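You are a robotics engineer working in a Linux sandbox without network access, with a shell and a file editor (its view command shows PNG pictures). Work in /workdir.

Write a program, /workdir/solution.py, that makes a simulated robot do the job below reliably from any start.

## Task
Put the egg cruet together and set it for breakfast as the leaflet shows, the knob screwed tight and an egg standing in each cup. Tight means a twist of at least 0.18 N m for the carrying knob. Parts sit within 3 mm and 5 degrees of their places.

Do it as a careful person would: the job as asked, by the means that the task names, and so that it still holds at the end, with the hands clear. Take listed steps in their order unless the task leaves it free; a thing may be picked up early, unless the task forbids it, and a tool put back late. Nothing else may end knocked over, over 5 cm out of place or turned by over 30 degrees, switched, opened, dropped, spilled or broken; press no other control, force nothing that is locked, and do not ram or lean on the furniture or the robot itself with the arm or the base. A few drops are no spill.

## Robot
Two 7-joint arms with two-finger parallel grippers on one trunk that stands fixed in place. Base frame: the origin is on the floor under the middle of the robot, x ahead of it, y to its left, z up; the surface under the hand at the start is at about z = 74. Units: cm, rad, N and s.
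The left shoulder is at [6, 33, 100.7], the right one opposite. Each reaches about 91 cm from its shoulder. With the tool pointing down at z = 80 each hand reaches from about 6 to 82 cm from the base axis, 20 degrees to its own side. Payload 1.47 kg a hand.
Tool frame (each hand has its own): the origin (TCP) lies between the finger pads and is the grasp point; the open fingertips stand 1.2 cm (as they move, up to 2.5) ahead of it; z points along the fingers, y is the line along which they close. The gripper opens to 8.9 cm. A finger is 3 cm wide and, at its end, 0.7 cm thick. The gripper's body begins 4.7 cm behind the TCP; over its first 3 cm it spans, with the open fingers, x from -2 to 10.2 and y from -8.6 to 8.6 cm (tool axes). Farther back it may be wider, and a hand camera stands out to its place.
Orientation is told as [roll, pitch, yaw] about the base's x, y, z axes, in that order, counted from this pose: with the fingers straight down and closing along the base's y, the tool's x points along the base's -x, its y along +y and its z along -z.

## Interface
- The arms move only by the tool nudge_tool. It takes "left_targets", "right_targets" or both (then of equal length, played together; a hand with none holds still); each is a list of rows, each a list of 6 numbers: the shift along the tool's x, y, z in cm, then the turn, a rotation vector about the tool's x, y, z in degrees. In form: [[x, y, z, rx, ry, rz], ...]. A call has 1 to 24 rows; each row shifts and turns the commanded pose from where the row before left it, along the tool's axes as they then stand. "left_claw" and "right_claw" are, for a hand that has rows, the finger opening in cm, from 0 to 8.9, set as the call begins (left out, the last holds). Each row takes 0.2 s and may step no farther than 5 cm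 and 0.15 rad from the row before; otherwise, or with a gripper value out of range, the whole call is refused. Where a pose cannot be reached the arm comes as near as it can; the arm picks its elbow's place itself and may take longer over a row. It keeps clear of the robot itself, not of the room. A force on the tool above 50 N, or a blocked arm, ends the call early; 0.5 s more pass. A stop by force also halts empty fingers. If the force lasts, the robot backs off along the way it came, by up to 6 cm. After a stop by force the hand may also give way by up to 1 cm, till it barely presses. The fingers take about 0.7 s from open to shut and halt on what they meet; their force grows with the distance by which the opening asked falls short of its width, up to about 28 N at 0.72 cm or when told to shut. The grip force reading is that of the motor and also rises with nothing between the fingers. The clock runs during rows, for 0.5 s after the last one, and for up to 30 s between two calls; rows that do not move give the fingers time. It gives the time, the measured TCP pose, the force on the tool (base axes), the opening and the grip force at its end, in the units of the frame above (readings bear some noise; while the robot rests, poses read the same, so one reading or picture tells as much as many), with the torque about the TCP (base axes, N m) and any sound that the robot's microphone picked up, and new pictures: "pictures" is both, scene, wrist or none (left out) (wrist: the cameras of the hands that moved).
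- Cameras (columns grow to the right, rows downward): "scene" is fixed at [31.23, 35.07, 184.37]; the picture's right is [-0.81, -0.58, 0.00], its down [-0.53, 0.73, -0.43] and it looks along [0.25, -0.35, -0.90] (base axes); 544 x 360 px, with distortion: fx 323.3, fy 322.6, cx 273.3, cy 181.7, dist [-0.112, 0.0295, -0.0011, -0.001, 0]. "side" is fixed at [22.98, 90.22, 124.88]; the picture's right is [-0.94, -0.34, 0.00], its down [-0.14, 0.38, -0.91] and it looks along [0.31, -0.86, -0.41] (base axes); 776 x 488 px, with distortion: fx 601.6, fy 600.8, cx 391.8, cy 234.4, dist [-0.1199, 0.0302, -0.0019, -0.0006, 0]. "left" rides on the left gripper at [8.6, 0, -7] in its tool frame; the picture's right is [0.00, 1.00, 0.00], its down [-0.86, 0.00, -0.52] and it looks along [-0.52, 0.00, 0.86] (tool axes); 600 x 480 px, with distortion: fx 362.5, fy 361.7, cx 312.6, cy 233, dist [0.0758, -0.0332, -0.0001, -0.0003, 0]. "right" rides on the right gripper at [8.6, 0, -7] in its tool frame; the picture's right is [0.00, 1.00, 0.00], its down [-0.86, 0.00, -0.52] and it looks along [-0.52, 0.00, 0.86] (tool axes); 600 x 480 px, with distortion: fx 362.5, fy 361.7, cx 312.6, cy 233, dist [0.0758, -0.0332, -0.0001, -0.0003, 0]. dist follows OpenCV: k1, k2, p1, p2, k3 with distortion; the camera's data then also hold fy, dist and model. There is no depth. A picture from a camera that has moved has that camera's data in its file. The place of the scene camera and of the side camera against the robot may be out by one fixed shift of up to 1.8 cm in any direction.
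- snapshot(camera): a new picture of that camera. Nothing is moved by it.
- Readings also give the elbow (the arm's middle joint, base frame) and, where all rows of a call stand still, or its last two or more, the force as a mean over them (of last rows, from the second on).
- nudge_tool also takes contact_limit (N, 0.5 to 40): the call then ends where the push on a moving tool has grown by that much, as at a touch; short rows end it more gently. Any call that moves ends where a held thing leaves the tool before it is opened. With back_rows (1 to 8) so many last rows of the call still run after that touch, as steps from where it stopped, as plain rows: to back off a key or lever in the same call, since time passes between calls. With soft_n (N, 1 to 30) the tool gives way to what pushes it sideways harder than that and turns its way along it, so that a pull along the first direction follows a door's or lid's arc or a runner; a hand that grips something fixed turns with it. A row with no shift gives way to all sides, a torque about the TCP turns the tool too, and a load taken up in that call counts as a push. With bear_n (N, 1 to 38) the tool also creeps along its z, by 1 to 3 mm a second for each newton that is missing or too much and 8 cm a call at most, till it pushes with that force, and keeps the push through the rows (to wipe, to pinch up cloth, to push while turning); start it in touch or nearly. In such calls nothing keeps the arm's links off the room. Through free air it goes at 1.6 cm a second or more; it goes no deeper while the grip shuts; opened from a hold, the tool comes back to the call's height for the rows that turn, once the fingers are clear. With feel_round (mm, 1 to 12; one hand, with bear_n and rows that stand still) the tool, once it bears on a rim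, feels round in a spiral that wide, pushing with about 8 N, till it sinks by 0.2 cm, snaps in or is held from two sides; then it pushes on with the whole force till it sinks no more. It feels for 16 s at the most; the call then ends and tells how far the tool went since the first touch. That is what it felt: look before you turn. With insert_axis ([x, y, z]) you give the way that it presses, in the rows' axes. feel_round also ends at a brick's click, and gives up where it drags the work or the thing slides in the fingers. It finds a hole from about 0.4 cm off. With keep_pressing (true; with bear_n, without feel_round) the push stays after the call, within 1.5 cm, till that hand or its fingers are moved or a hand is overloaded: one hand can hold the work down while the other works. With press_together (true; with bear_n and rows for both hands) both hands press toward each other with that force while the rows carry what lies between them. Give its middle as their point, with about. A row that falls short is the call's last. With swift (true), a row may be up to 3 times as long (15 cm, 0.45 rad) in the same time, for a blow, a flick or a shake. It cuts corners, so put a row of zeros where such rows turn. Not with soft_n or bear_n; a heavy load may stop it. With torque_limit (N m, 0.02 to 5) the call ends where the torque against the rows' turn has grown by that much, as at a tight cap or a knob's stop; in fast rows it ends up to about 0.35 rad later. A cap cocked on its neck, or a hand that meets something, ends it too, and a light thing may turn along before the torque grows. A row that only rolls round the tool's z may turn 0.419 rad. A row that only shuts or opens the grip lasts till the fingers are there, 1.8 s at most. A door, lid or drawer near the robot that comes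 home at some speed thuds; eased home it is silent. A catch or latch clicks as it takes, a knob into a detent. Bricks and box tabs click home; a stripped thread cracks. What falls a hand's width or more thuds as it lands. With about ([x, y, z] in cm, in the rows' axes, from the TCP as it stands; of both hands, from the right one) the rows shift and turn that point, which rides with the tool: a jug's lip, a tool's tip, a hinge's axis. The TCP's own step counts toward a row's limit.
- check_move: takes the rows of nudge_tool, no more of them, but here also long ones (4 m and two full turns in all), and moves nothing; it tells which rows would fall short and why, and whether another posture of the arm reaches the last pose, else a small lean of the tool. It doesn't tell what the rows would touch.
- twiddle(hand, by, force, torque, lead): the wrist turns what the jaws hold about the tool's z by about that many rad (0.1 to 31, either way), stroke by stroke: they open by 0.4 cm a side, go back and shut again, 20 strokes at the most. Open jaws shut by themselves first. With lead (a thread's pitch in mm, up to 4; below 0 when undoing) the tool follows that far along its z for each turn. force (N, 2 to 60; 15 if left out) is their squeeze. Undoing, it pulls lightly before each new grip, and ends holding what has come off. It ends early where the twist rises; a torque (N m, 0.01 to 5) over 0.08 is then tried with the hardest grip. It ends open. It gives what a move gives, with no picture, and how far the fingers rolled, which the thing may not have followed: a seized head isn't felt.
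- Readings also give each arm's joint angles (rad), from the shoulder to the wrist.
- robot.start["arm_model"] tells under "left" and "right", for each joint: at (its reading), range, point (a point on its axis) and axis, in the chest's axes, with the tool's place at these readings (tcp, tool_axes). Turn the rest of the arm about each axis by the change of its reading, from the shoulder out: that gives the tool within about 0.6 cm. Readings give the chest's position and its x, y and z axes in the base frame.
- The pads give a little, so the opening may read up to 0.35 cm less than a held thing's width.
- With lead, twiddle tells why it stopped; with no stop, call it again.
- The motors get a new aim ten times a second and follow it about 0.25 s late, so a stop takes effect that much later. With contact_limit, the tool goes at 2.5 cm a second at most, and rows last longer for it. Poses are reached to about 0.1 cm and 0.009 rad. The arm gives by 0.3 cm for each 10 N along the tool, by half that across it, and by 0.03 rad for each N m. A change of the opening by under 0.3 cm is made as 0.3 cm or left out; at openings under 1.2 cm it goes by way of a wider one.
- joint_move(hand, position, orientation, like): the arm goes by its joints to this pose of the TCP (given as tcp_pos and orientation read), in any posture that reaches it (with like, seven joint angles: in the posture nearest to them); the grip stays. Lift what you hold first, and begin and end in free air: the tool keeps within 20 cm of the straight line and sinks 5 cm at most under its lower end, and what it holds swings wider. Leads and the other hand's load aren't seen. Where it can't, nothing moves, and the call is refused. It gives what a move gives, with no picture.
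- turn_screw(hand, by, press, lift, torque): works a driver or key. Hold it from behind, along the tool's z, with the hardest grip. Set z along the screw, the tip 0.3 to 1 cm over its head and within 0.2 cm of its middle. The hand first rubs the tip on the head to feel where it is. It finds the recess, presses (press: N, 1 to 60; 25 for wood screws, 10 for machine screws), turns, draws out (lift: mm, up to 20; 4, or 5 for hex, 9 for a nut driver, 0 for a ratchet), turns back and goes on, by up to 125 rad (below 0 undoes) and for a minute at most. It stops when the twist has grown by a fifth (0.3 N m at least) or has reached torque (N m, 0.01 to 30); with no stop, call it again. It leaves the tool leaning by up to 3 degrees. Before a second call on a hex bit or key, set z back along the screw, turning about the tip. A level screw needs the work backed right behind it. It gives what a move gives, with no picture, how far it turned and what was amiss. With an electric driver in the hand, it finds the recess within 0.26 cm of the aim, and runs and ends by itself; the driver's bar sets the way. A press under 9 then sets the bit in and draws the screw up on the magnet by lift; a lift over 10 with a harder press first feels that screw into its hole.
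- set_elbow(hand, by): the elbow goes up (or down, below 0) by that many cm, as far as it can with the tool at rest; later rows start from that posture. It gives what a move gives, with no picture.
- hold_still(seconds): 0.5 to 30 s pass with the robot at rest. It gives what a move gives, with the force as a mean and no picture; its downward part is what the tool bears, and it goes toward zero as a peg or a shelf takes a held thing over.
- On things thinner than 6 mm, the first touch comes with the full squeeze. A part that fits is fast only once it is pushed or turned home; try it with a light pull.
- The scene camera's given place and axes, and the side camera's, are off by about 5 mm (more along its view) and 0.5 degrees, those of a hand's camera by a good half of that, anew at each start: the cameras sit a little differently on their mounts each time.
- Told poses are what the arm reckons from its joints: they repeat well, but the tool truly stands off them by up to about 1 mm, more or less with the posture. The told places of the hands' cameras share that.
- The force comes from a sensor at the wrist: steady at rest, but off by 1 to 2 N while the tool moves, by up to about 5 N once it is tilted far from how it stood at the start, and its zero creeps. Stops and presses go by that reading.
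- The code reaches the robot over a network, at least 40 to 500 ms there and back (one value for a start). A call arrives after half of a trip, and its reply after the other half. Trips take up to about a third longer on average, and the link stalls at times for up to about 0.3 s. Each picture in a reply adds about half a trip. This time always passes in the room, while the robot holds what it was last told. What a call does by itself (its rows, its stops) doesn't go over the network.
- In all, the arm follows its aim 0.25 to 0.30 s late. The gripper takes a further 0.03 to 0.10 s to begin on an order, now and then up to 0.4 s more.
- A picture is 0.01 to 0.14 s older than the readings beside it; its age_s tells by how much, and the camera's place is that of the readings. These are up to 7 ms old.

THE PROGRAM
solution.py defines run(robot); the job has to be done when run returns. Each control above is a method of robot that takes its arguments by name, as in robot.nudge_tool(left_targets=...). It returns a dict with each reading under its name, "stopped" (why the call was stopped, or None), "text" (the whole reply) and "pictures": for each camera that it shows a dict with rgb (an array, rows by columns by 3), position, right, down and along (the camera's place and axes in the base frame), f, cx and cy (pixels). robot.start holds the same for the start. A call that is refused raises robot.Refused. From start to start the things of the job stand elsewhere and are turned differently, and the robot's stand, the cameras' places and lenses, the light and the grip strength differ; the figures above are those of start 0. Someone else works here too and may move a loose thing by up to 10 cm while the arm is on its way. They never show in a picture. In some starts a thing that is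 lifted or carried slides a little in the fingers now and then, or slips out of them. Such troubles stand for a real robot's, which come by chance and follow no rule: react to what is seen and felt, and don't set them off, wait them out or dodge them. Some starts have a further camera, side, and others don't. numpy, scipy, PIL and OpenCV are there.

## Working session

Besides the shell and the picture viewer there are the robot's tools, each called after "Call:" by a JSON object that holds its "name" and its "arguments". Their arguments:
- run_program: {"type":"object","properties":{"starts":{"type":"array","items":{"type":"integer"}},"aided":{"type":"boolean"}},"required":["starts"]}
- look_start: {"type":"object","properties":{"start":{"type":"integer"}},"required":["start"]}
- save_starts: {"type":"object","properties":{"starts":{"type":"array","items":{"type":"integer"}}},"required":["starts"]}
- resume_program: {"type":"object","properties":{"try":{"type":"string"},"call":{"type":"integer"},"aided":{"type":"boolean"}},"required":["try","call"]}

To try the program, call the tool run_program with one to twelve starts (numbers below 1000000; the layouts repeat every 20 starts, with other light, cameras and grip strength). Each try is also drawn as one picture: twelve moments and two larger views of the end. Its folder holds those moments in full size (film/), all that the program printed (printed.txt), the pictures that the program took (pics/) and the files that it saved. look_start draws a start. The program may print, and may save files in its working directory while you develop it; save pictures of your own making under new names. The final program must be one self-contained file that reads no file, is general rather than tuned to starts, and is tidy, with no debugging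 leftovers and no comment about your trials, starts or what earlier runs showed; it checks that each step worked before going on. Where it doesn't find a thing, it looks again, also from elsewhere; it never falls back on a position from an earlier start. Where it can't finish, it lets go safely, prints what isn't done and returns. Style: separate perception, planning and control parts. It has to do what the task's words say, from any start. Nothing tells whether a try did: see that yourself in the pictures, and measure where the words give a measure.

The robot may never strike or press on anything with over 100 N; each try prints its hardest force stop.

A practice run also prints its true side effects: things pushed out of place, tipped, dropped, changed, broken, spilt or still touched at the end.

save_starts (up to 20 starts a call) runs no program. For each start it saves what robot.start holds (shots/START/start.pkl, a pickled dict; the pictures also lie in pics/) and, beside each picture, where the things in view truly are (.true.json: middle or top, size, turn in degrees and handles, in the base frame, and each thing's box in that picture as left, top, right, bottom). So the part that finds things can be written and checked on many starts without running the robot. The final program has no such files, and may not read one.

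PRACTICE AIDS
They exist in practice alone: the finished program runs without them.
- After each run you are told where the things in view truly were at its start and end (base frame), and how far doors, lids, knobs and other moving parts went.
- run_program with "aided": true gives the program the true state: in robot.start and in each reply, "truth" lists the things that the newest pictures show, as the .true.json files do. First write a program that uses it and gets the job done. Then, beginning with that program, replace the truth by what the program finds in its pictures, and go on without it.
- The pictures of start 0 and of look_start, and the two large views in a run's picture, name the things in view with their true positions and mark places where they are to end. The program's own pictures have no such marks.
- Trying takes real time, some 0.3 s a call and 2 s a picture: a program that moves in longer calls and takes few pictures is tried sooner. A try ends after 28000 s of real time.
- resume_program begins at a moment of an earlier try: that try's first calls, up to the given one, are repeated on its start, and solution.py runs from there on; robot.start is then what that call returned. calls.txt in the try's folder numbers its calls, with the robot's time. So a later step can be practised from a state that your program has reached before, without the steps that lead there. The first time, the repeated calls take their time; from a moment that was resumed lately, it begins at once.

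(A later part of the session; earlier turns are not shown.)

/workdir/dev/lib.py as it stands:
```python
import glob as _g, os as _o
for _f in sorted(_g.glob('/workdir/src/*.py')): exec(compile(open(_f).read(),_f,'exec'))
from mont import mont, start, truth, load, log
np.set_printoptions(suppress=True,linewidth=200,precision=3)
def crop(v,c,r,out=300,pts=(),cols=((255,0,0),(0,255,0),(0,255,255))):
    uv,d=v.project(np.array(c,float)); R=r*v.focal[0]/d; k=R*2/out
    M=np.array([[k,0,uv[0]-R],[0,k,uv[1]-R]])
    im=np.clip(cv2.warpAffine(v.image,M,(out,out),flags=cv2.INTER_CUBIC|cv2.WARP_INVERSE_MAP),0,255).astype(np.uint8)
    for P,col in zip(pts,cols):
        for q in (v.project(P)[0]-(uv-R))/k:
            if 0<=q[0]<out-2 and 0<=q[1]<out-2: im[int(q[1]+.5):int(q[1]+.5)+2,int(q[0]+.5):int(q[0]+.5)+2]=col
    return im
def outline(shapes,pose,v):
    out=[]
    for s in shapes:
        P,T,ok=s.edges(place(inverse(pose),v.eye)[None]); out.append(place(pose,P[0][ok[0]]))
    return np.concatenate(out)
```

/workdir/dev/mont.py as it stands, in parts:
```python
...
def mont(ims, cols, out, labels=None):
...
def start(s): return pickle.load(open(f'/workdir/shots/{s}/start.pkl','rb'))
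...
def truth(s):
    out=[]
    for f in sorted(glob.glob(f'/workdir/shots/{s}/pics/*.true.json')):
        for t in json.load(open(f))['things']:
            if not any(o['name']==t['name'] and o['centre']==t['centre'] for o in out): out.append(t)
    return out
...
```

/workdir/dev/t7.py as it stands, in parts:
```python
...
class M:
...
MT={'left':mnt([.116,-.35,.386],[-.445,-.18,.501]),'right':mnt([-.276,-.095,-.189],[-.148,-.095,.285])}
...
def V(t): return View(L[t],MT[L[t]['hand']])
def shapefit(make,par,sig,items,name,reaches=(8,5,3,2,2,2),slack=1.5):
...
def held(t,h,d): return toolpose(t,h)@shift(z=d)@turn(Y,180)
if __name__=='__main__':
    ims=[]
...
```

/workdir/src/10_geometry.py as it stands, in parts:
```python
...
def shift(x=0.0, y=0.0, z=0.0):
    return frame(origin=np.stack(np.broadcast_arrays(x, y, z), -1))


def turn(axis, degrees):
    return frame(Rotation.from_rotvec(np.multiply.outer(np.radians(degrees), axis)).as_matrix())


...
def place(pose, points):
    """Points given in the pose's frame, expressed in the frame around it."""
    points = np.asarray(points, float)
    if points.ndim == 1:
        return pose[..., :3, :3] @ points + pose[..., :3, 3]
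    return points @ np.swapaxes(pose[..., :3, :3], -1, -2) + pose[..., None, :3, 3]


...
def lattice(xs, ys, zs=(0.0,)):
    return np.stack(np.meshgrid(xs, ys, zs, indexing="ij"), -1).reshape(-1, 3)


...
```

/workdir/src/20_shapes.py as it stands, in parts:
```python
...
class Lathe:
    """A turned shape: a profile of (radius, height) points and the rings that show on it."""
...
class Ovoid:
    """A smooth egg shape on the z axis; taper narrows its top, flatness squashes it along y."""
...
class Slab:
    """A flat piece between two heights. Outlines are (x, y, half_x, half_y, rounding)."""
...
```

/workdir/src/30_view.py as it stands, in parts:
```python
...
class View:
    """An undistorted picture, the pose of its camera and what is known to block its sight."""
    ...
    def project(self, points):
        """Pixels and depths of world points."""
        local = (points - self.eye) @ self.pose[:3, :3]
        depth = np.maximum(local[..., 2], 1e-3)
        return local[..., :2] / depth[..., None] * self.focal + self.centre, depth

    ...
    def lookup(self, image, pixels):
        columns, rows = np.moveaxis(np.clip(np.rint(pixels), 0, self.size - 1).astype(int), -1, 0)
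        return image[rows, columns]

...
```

View /workdir/tmp/m.png

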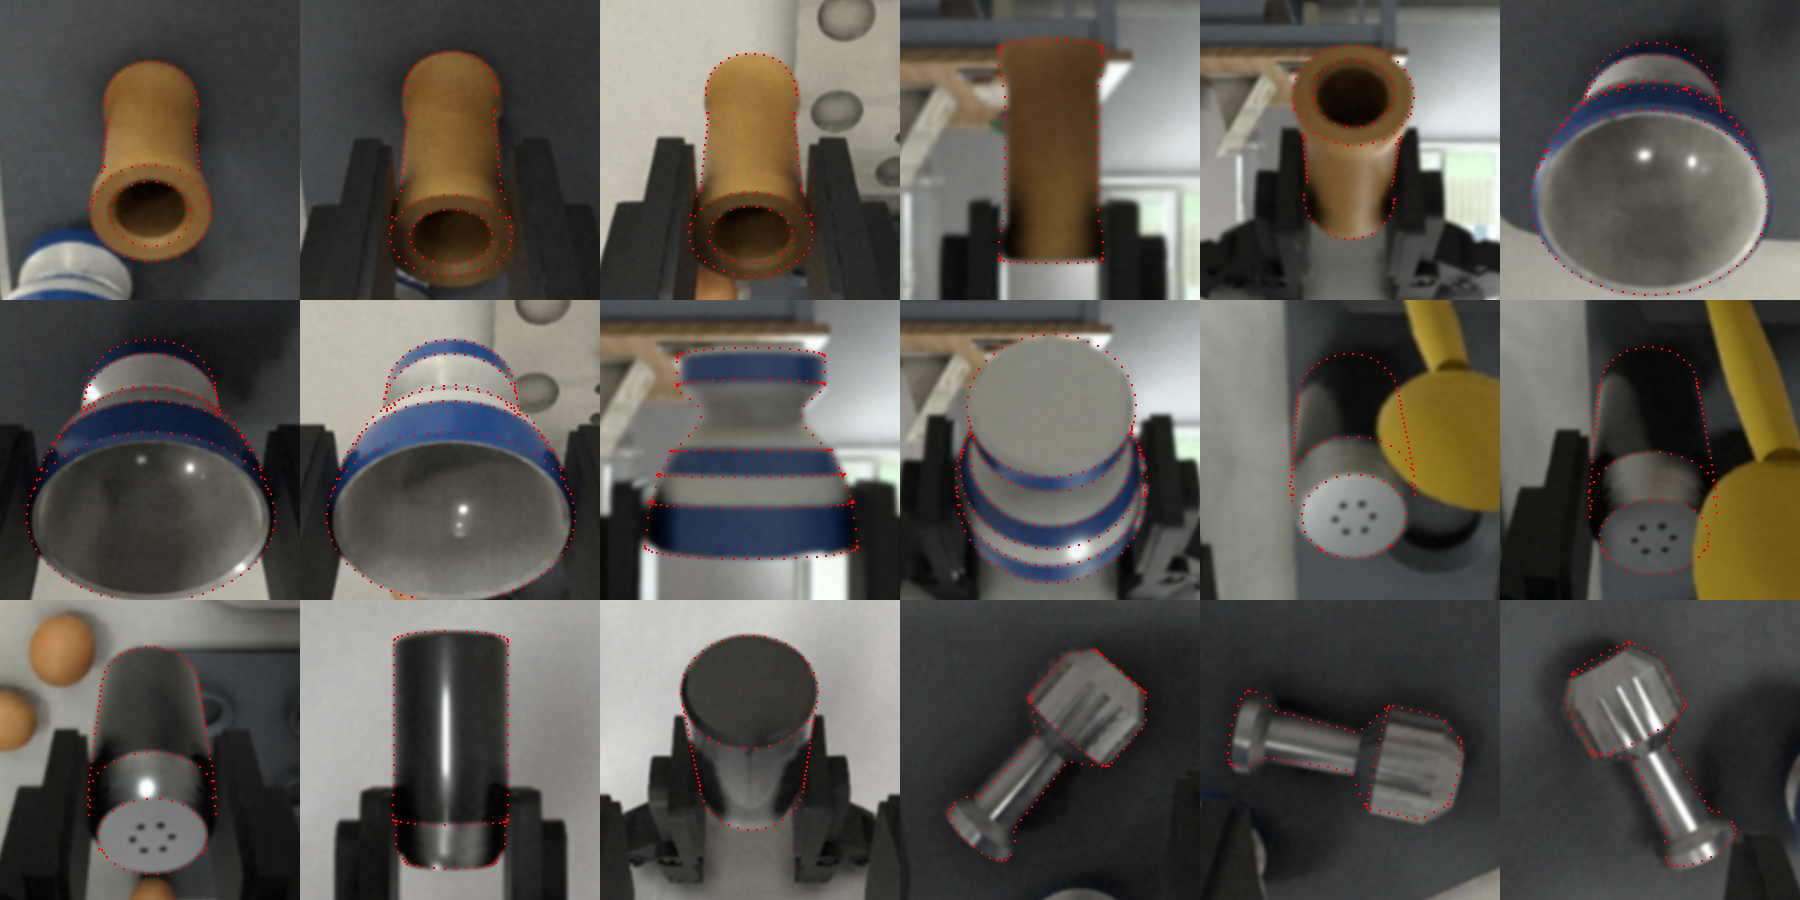

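```bash
cd /workdir/dev; cat > t8.py <<'E'
from t7 import *
ims=[]
def show(m,items,h,r):
    for pose,views in items:
        for v in views: ims.append(crop(v,place(pose,[0,0,h]),r,300,[outline(m.shapes,pose,v)]))
eggs=[t for t in truth(2) if 'boiled' in t['name']]; print([(t['centre'],t['tilt'],t['yaw']) for t in eggs])
S=[View(p,MT[p['hand']]) for p in log('004_start2')]+[V(t) for t in('pep_a','pep_pre','pep_held','spoon_held','spoon_pre')]
it=[]
for t in eggs:
    c=np.array(t['centre'])
    if abs(c[0]-44.7)<1: continue
    vs=[]
    for v in S:
        uv,d=v.project(c)
        if 50<uv[0]<550 and 40<uv[1]<400 and d<45:
            px=v.lookup(v.image,v.project(c+lattice([-1,1],[-1,1],[-1.5,1.5]))[0])
            if (px[:,0]>1.4*px[:,2]).all(): vs.append(v)
    print(c,len(vs))
    if t['tilt']<5 and vs: it.append([shift(*c)@shift(z=-2.85),vs[-4:]])
mk=lambda p:M([Ovoid(p[0],0,p[1],p[2])])
m=shapefit(mk,[2.15,5.7,0.08],[.03,.05,.1],it,'egg',slack=2); show(m,it,2.85,3.5)
mk=lambda p:M([Slab(0,p[0],[(0,0,p[1],p[2],p[1]*.999)],[(0,0,p[3],p[3],0)]+[(0,y,p[4],p[4],p[4]) for y in(-p[5],-p[6],p[5],p[6])],.25)])
it=[[shift(72.4,32.3,74.9)@turn(Z,-49+90),[V('bar_pre')]],[shift(72.4,32.3,74.9)@turn(Z,-49+90),[V('bar_held0')]],[held('bar_a','left',2.7)@turn(Z,90),[V('bar_held'),V('bar_a')]],[held('bar_b','left',2.7)@turn(Z,90),[V('bar_b')]]]
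m=shapefit(mk,[1,1.3,7.1,.6,.5,3.2,5.8],[.05,.05,.02,.1,.1,.1,.1],it,'bar'); show(m,it,.5,7.5)
mk=lambda p:M([Lathe([(p[0]*.6,0),(p[0],.2),(p[0],p[1]),(p[2],8.7)],[(p[0]*.6,0)],.25),Ovoid(p[3],p[4],p[5],0,p[6])])
it=[[shift(68.9,-29.5,74.9)@turn(Z,90),[V('spoon_pre')]],[held('spoon_a','right',9.1)@turn(Z,90),[V('spoon_held'),V('spoon_a')]]]
m=shapefit(mk,[.32,7.3,.22,1.03,8.7,11.7,.34],[.05,.3,.05,.05,.1,.05,.05],it,'spoon'); show(m,it,6.5,7)
mont(ims,6,'/workdir/tmp/m.png')
E
python t8.py
```

```text
[([42.8, -16.3, 76.8], 0, 109.0), ([44.7, -24.4, 76.8], 0, 135.0), ([49.0, -41.8, 77.7], 0, -99.0), ([56.4, -37.1, 77.7], 0, 114.0)]
[ 42.8 -16.3  76.8] 4
[ 49.  -41.8  77.7] 3
[ 56.4 -37.1  77.7] 4
egg [2.143 5.704 0.098] support 0.9265896138353563 drift 2.0
    [ 42.814 -16.409  74.036] [-0.012  0.004  1.   ]
    [ 49.054 -41.947  75.127] [-0.011  0.008  1.   ]
    [ 56.485 -37.265  75.214] [-0.019  0.007  1.   ]
bar [1.04  1.291 7.113 0.578 0.536 3.233 5.839] support 0.5991871808676282 drift 2.7
    [72.394 32.112 74.985] [0.017 0.024 1.   ]
    [72.396 32.112 74.996] [0.018 0.021 1.   ]
    [48.102  8.009 97.365] [ 0.    -0.014  1.   ]
    [47.824  8.893 97.295] [-0.002 -0.006  1.   ]
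spoon [ 0.344  7.237  0.242  1.036  8.614 11.739  0.333] support 0.7554814837597061 drift 0.8
    [ 68.623 -29.642  75.153] [0.034 0.004 0.999]
    [48.116 -8.118 93.114] [-0.014 -0.009  1.   ]
```

View /workdir/tmp/m.png

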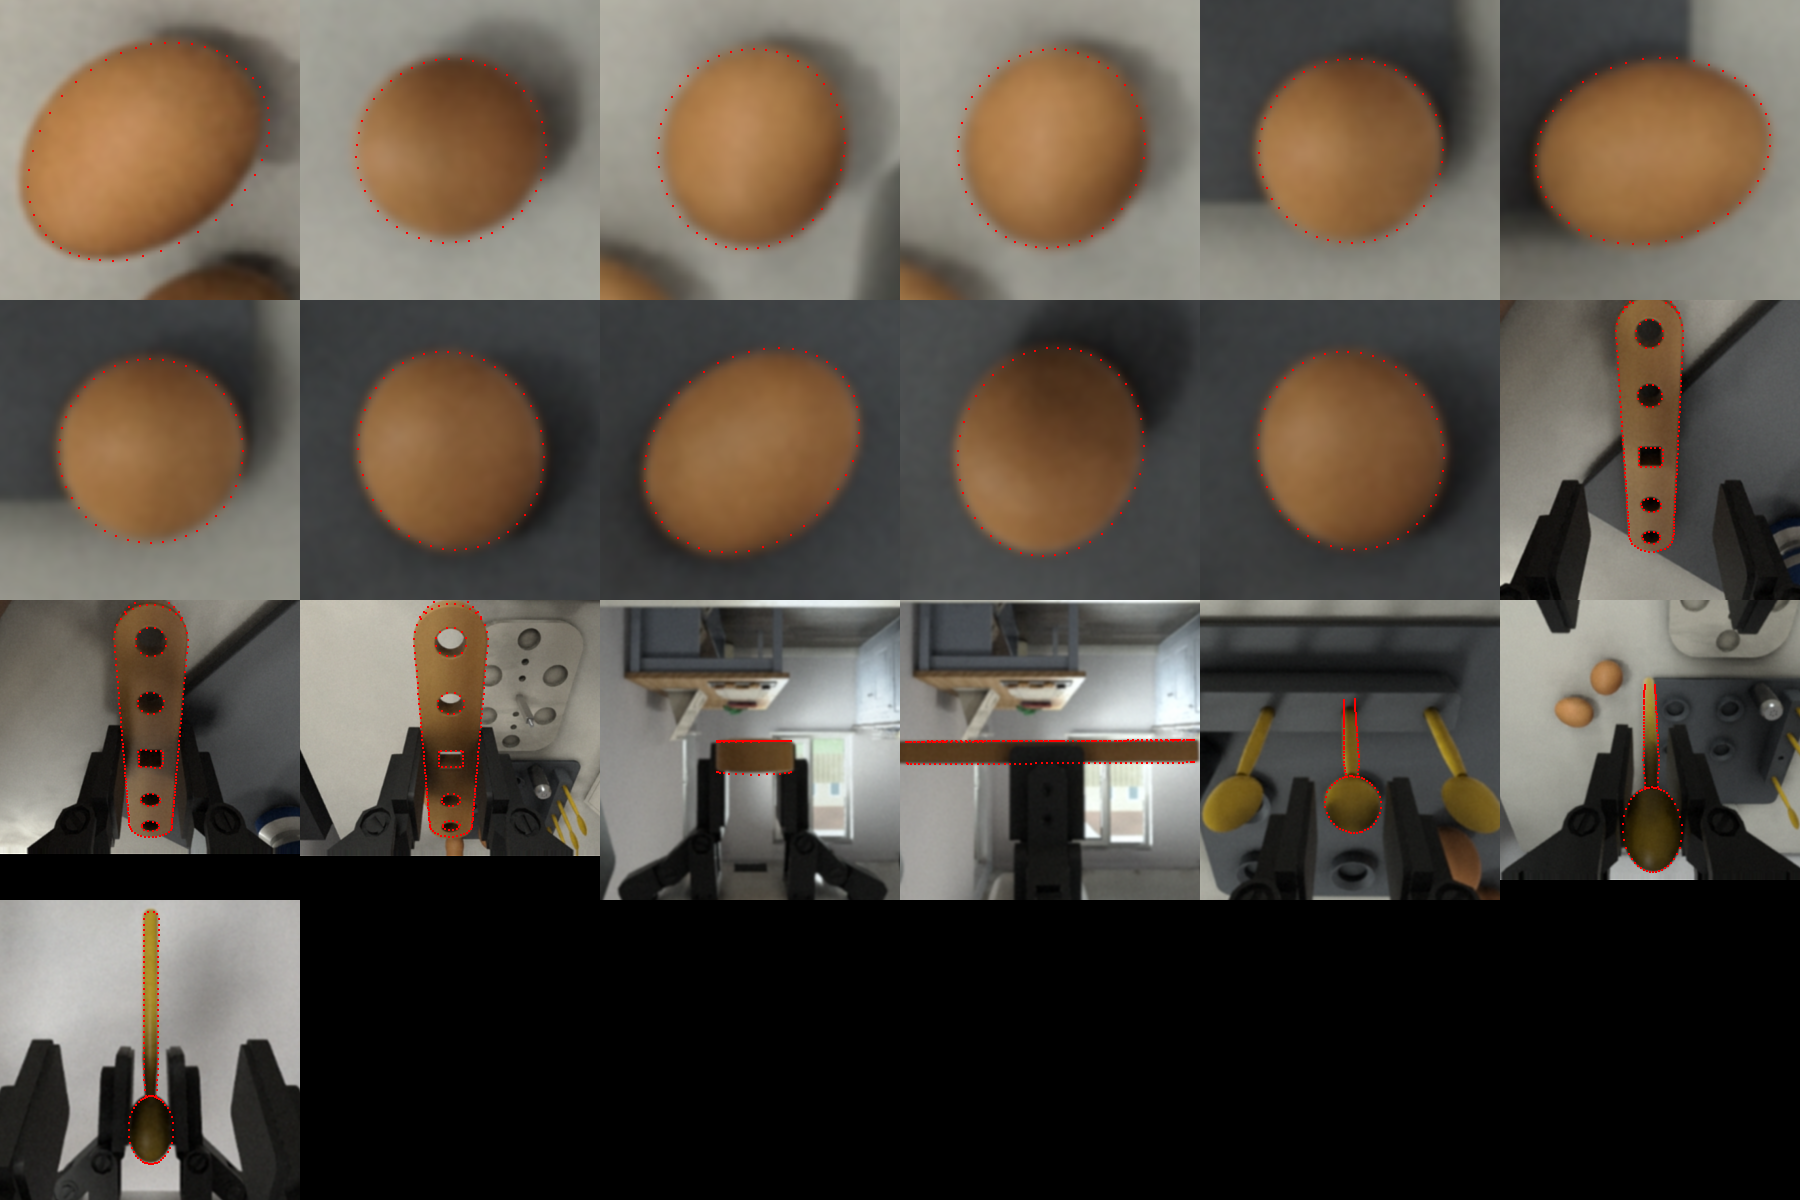

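```bash
cd /workdir/dev; cat > t9.py <<'E'
from t7 import *
def plane(v,o,u,w,ur,vr,res,step=1,gain=1):
    us=np.arange(ur[0],ur[1],res); vs=np.arange(vr[1],vr[0],-res)
    W,U=np.meshgrid(vs,us,indexing='ij'); P=np.asarray(o)+U[...,None]*np.asarray(u)+W[...,None]*np.asarray(w)
    im=np.clip(gain*cv2.remap(v.image,v.project(P)[0].astype(np.float32),None,cv2.INTER_CUBIC),0,255).astype(np.uint8)
    for a in np.arange(np.ceil(ur[0]/step)*step,ur[1],step):
        c=int(round((a-ur[0])/res))
        if c<im.shape[1]: im[::6,c]=(0,255,255); cv2.putText(im,'%g'%a,(c+1,im.shape[0]-3),0,0.4,(255,0,0),1)
    for a in np.arange(np.ceil(vr[0]/step)*step,vr[1],step):
        r=int(round((vr[1]-a)/res))
        if r<im.shape[0]: im[r,::6]=(0,255,255); cv2.putText(im,'%g'%a,(1,r-1),0,0.4,(255,0,0),1)
    return im
if __name__=='__main__':
    S={p['hand'][0]+p['tag']:View(p,MT[p['hand']]) for p in log('004_start2')}
    for k,v in S.items(): print(k,v.eye,v.pose[:3,2])
    mont([np.clip(S[k].image*1.3,0,255).astype(np.uint8) for k in S if k[1]!='c'],4,'/workdir/tmp/m.png',[k for k in S if k[1]!='c'])
E
python t9.py
```

```text
rpark [ 46.455 -40.784 110.189] [-0.004  0.001 -1.   ]
lpark [ 46.731  34.745 109.645] [-0.006  0.002 -1.   ]
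ls1 [ 44.691  16.765 109.685] [-0.006 -0.001 -1.   ]
ls2 [ 68.66   34.693 107.614] [-0.009  0.001 -1.   ]
ls3 [ 68.729  14.835 107.613] [-0.011  0.    -1.   ]
lc0 [ 56.605  -3.195 109.11 ] [ 0.116  0.003 -0.993]
lc1 [ 60.595  -3.541 102.203] [-0.009  0.006 -1.   ]
lc2 [ 50.041   3.504 100.544] [ 0.372 -0.244 -0.896]
lc3 [ 58.979  -3.829 103.25 ] [ 0.056  0.025 -0.998]
lc4 [ 59.889  -1.696 103.239] [ 0.015 -0.06  -0.998]
lc5 [52.37  12.85  99.302] [ 0.263 -0.537 -0.802]
lpark2 [ 46.71   34.714 109.684] [-0.007  0.002 -1.   ]
rs1 [ 44.425 -22.723 110.168] [-0.004 -0.002 -1.   ]
rs2 [ 68.475 -40.783 108.218] [-0.008 -0.001 -1.   ]
rs3 [ 68.466 -20.754 108.178] [-0.008 -0.    -1.   ]
rc0 [ 56.14   -2.813 109.589] [ 0.124 -0.    -0.992]
rc1 [ 60.25   -2.682 102.838] [-0.002 -0.002 -1.   ]
rc2 [ 49.075  -8.939 100.882] [ 0.39   0.22  -0.894]
rc3 [ 58.812  -1.875 103.805] [ 0.059 -0.037 -0.998]
rc4 [ 59.605  -4.686 103.815] [ 0.012  0.063 -0.998]
rc5 [ 51.18  -18.583  99.967] [ 0.308  0.506 -0.805]
rpark2 [ 46.395 -40.743 110.178] [-0.003 -0.003 -1.   ]
```

View /workdir/tmp/m.png

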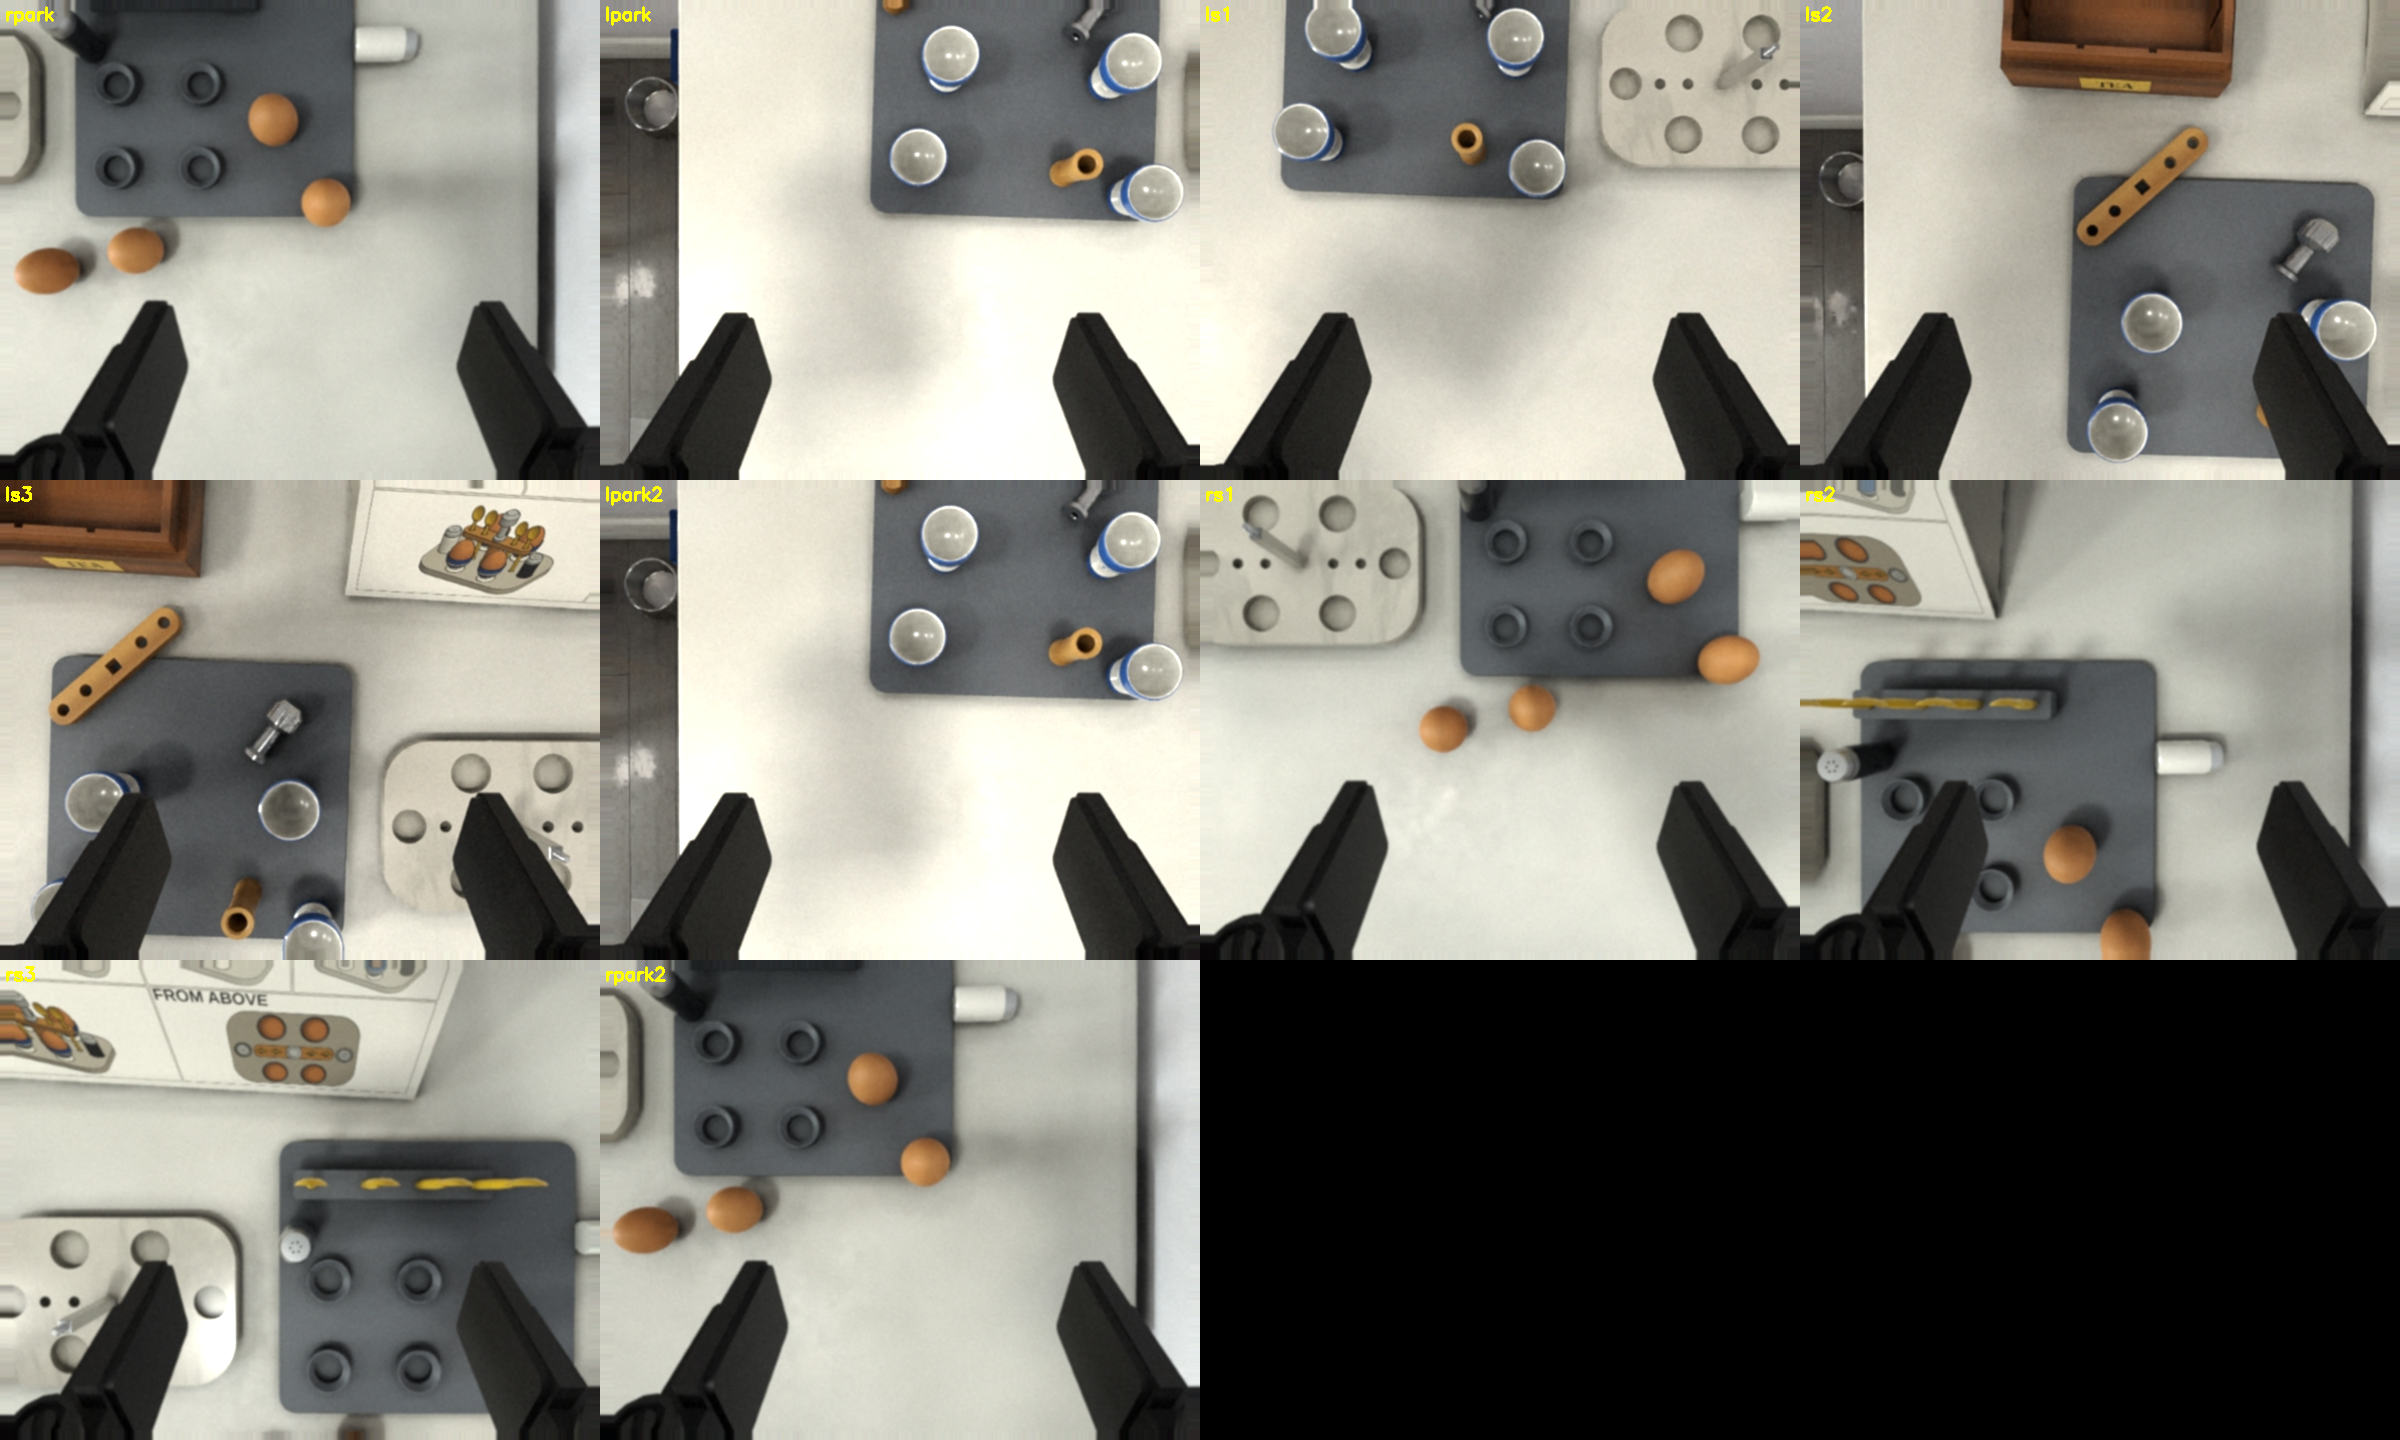

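```bash
cd /workdir/dev; cat > t10.py <<'E'
from t9 import *
S={p['hand'][0]+p['tag']:View(p,MT[p['hand']]) for p in log('004_start2')}
st=start(2); sc=View(st['pictures']['scene']); sd=View(st['pictures']['side'])
U=-Y;W=X
ims=[plane(S['rs3'],[0,0,74.9],U,W,(15,45),(45,75),.05,2,1.8),
 plane(S['rs3'],[0,0,77.7],U,W,(13,43),(55,85),.05,2,1.8),
 plane(S['ls3'],[0,0,74.9],U,W,(-41,-11),(45,75),.05,2,1.8),
 plane(S['ls2'],[0,0,74],U,W,(-60,-25),(72,95),.06,2,1.3),
 plane(sc,[0,0,74],U,W,(-70,80),(10,120),.25,10,1.3),
 np.clip(sd.image[:,:600],0,255).astype(np.uint8)]
mont(ims,3,'/workdir/tmp/m.png')
def hit(v,uv,z): d=v.pose[:3,:3]@np.r_[(np.array(uv)-v.centre)/v.focal,1]; return v.eye+d*(z-v.eye[2])/d[2]
print(hit(S['ls3'],(346,115),74.1),hit(S['rs3'],(415,139),74.1),hit(S['rs2'],(196,137),74.1),hit(S['rs2'],(550,200),74),hit(S['ls2'],(65,200),74))
E
python t10.py
```

```text
[79.239 11.719 74.1  ] [ 76.998 -30.401  74.1  ] [ 77.269 -29.876  74.1  ] [ 71.292 -63.22   74.   ] [71.61  57.677 74.   ]
```

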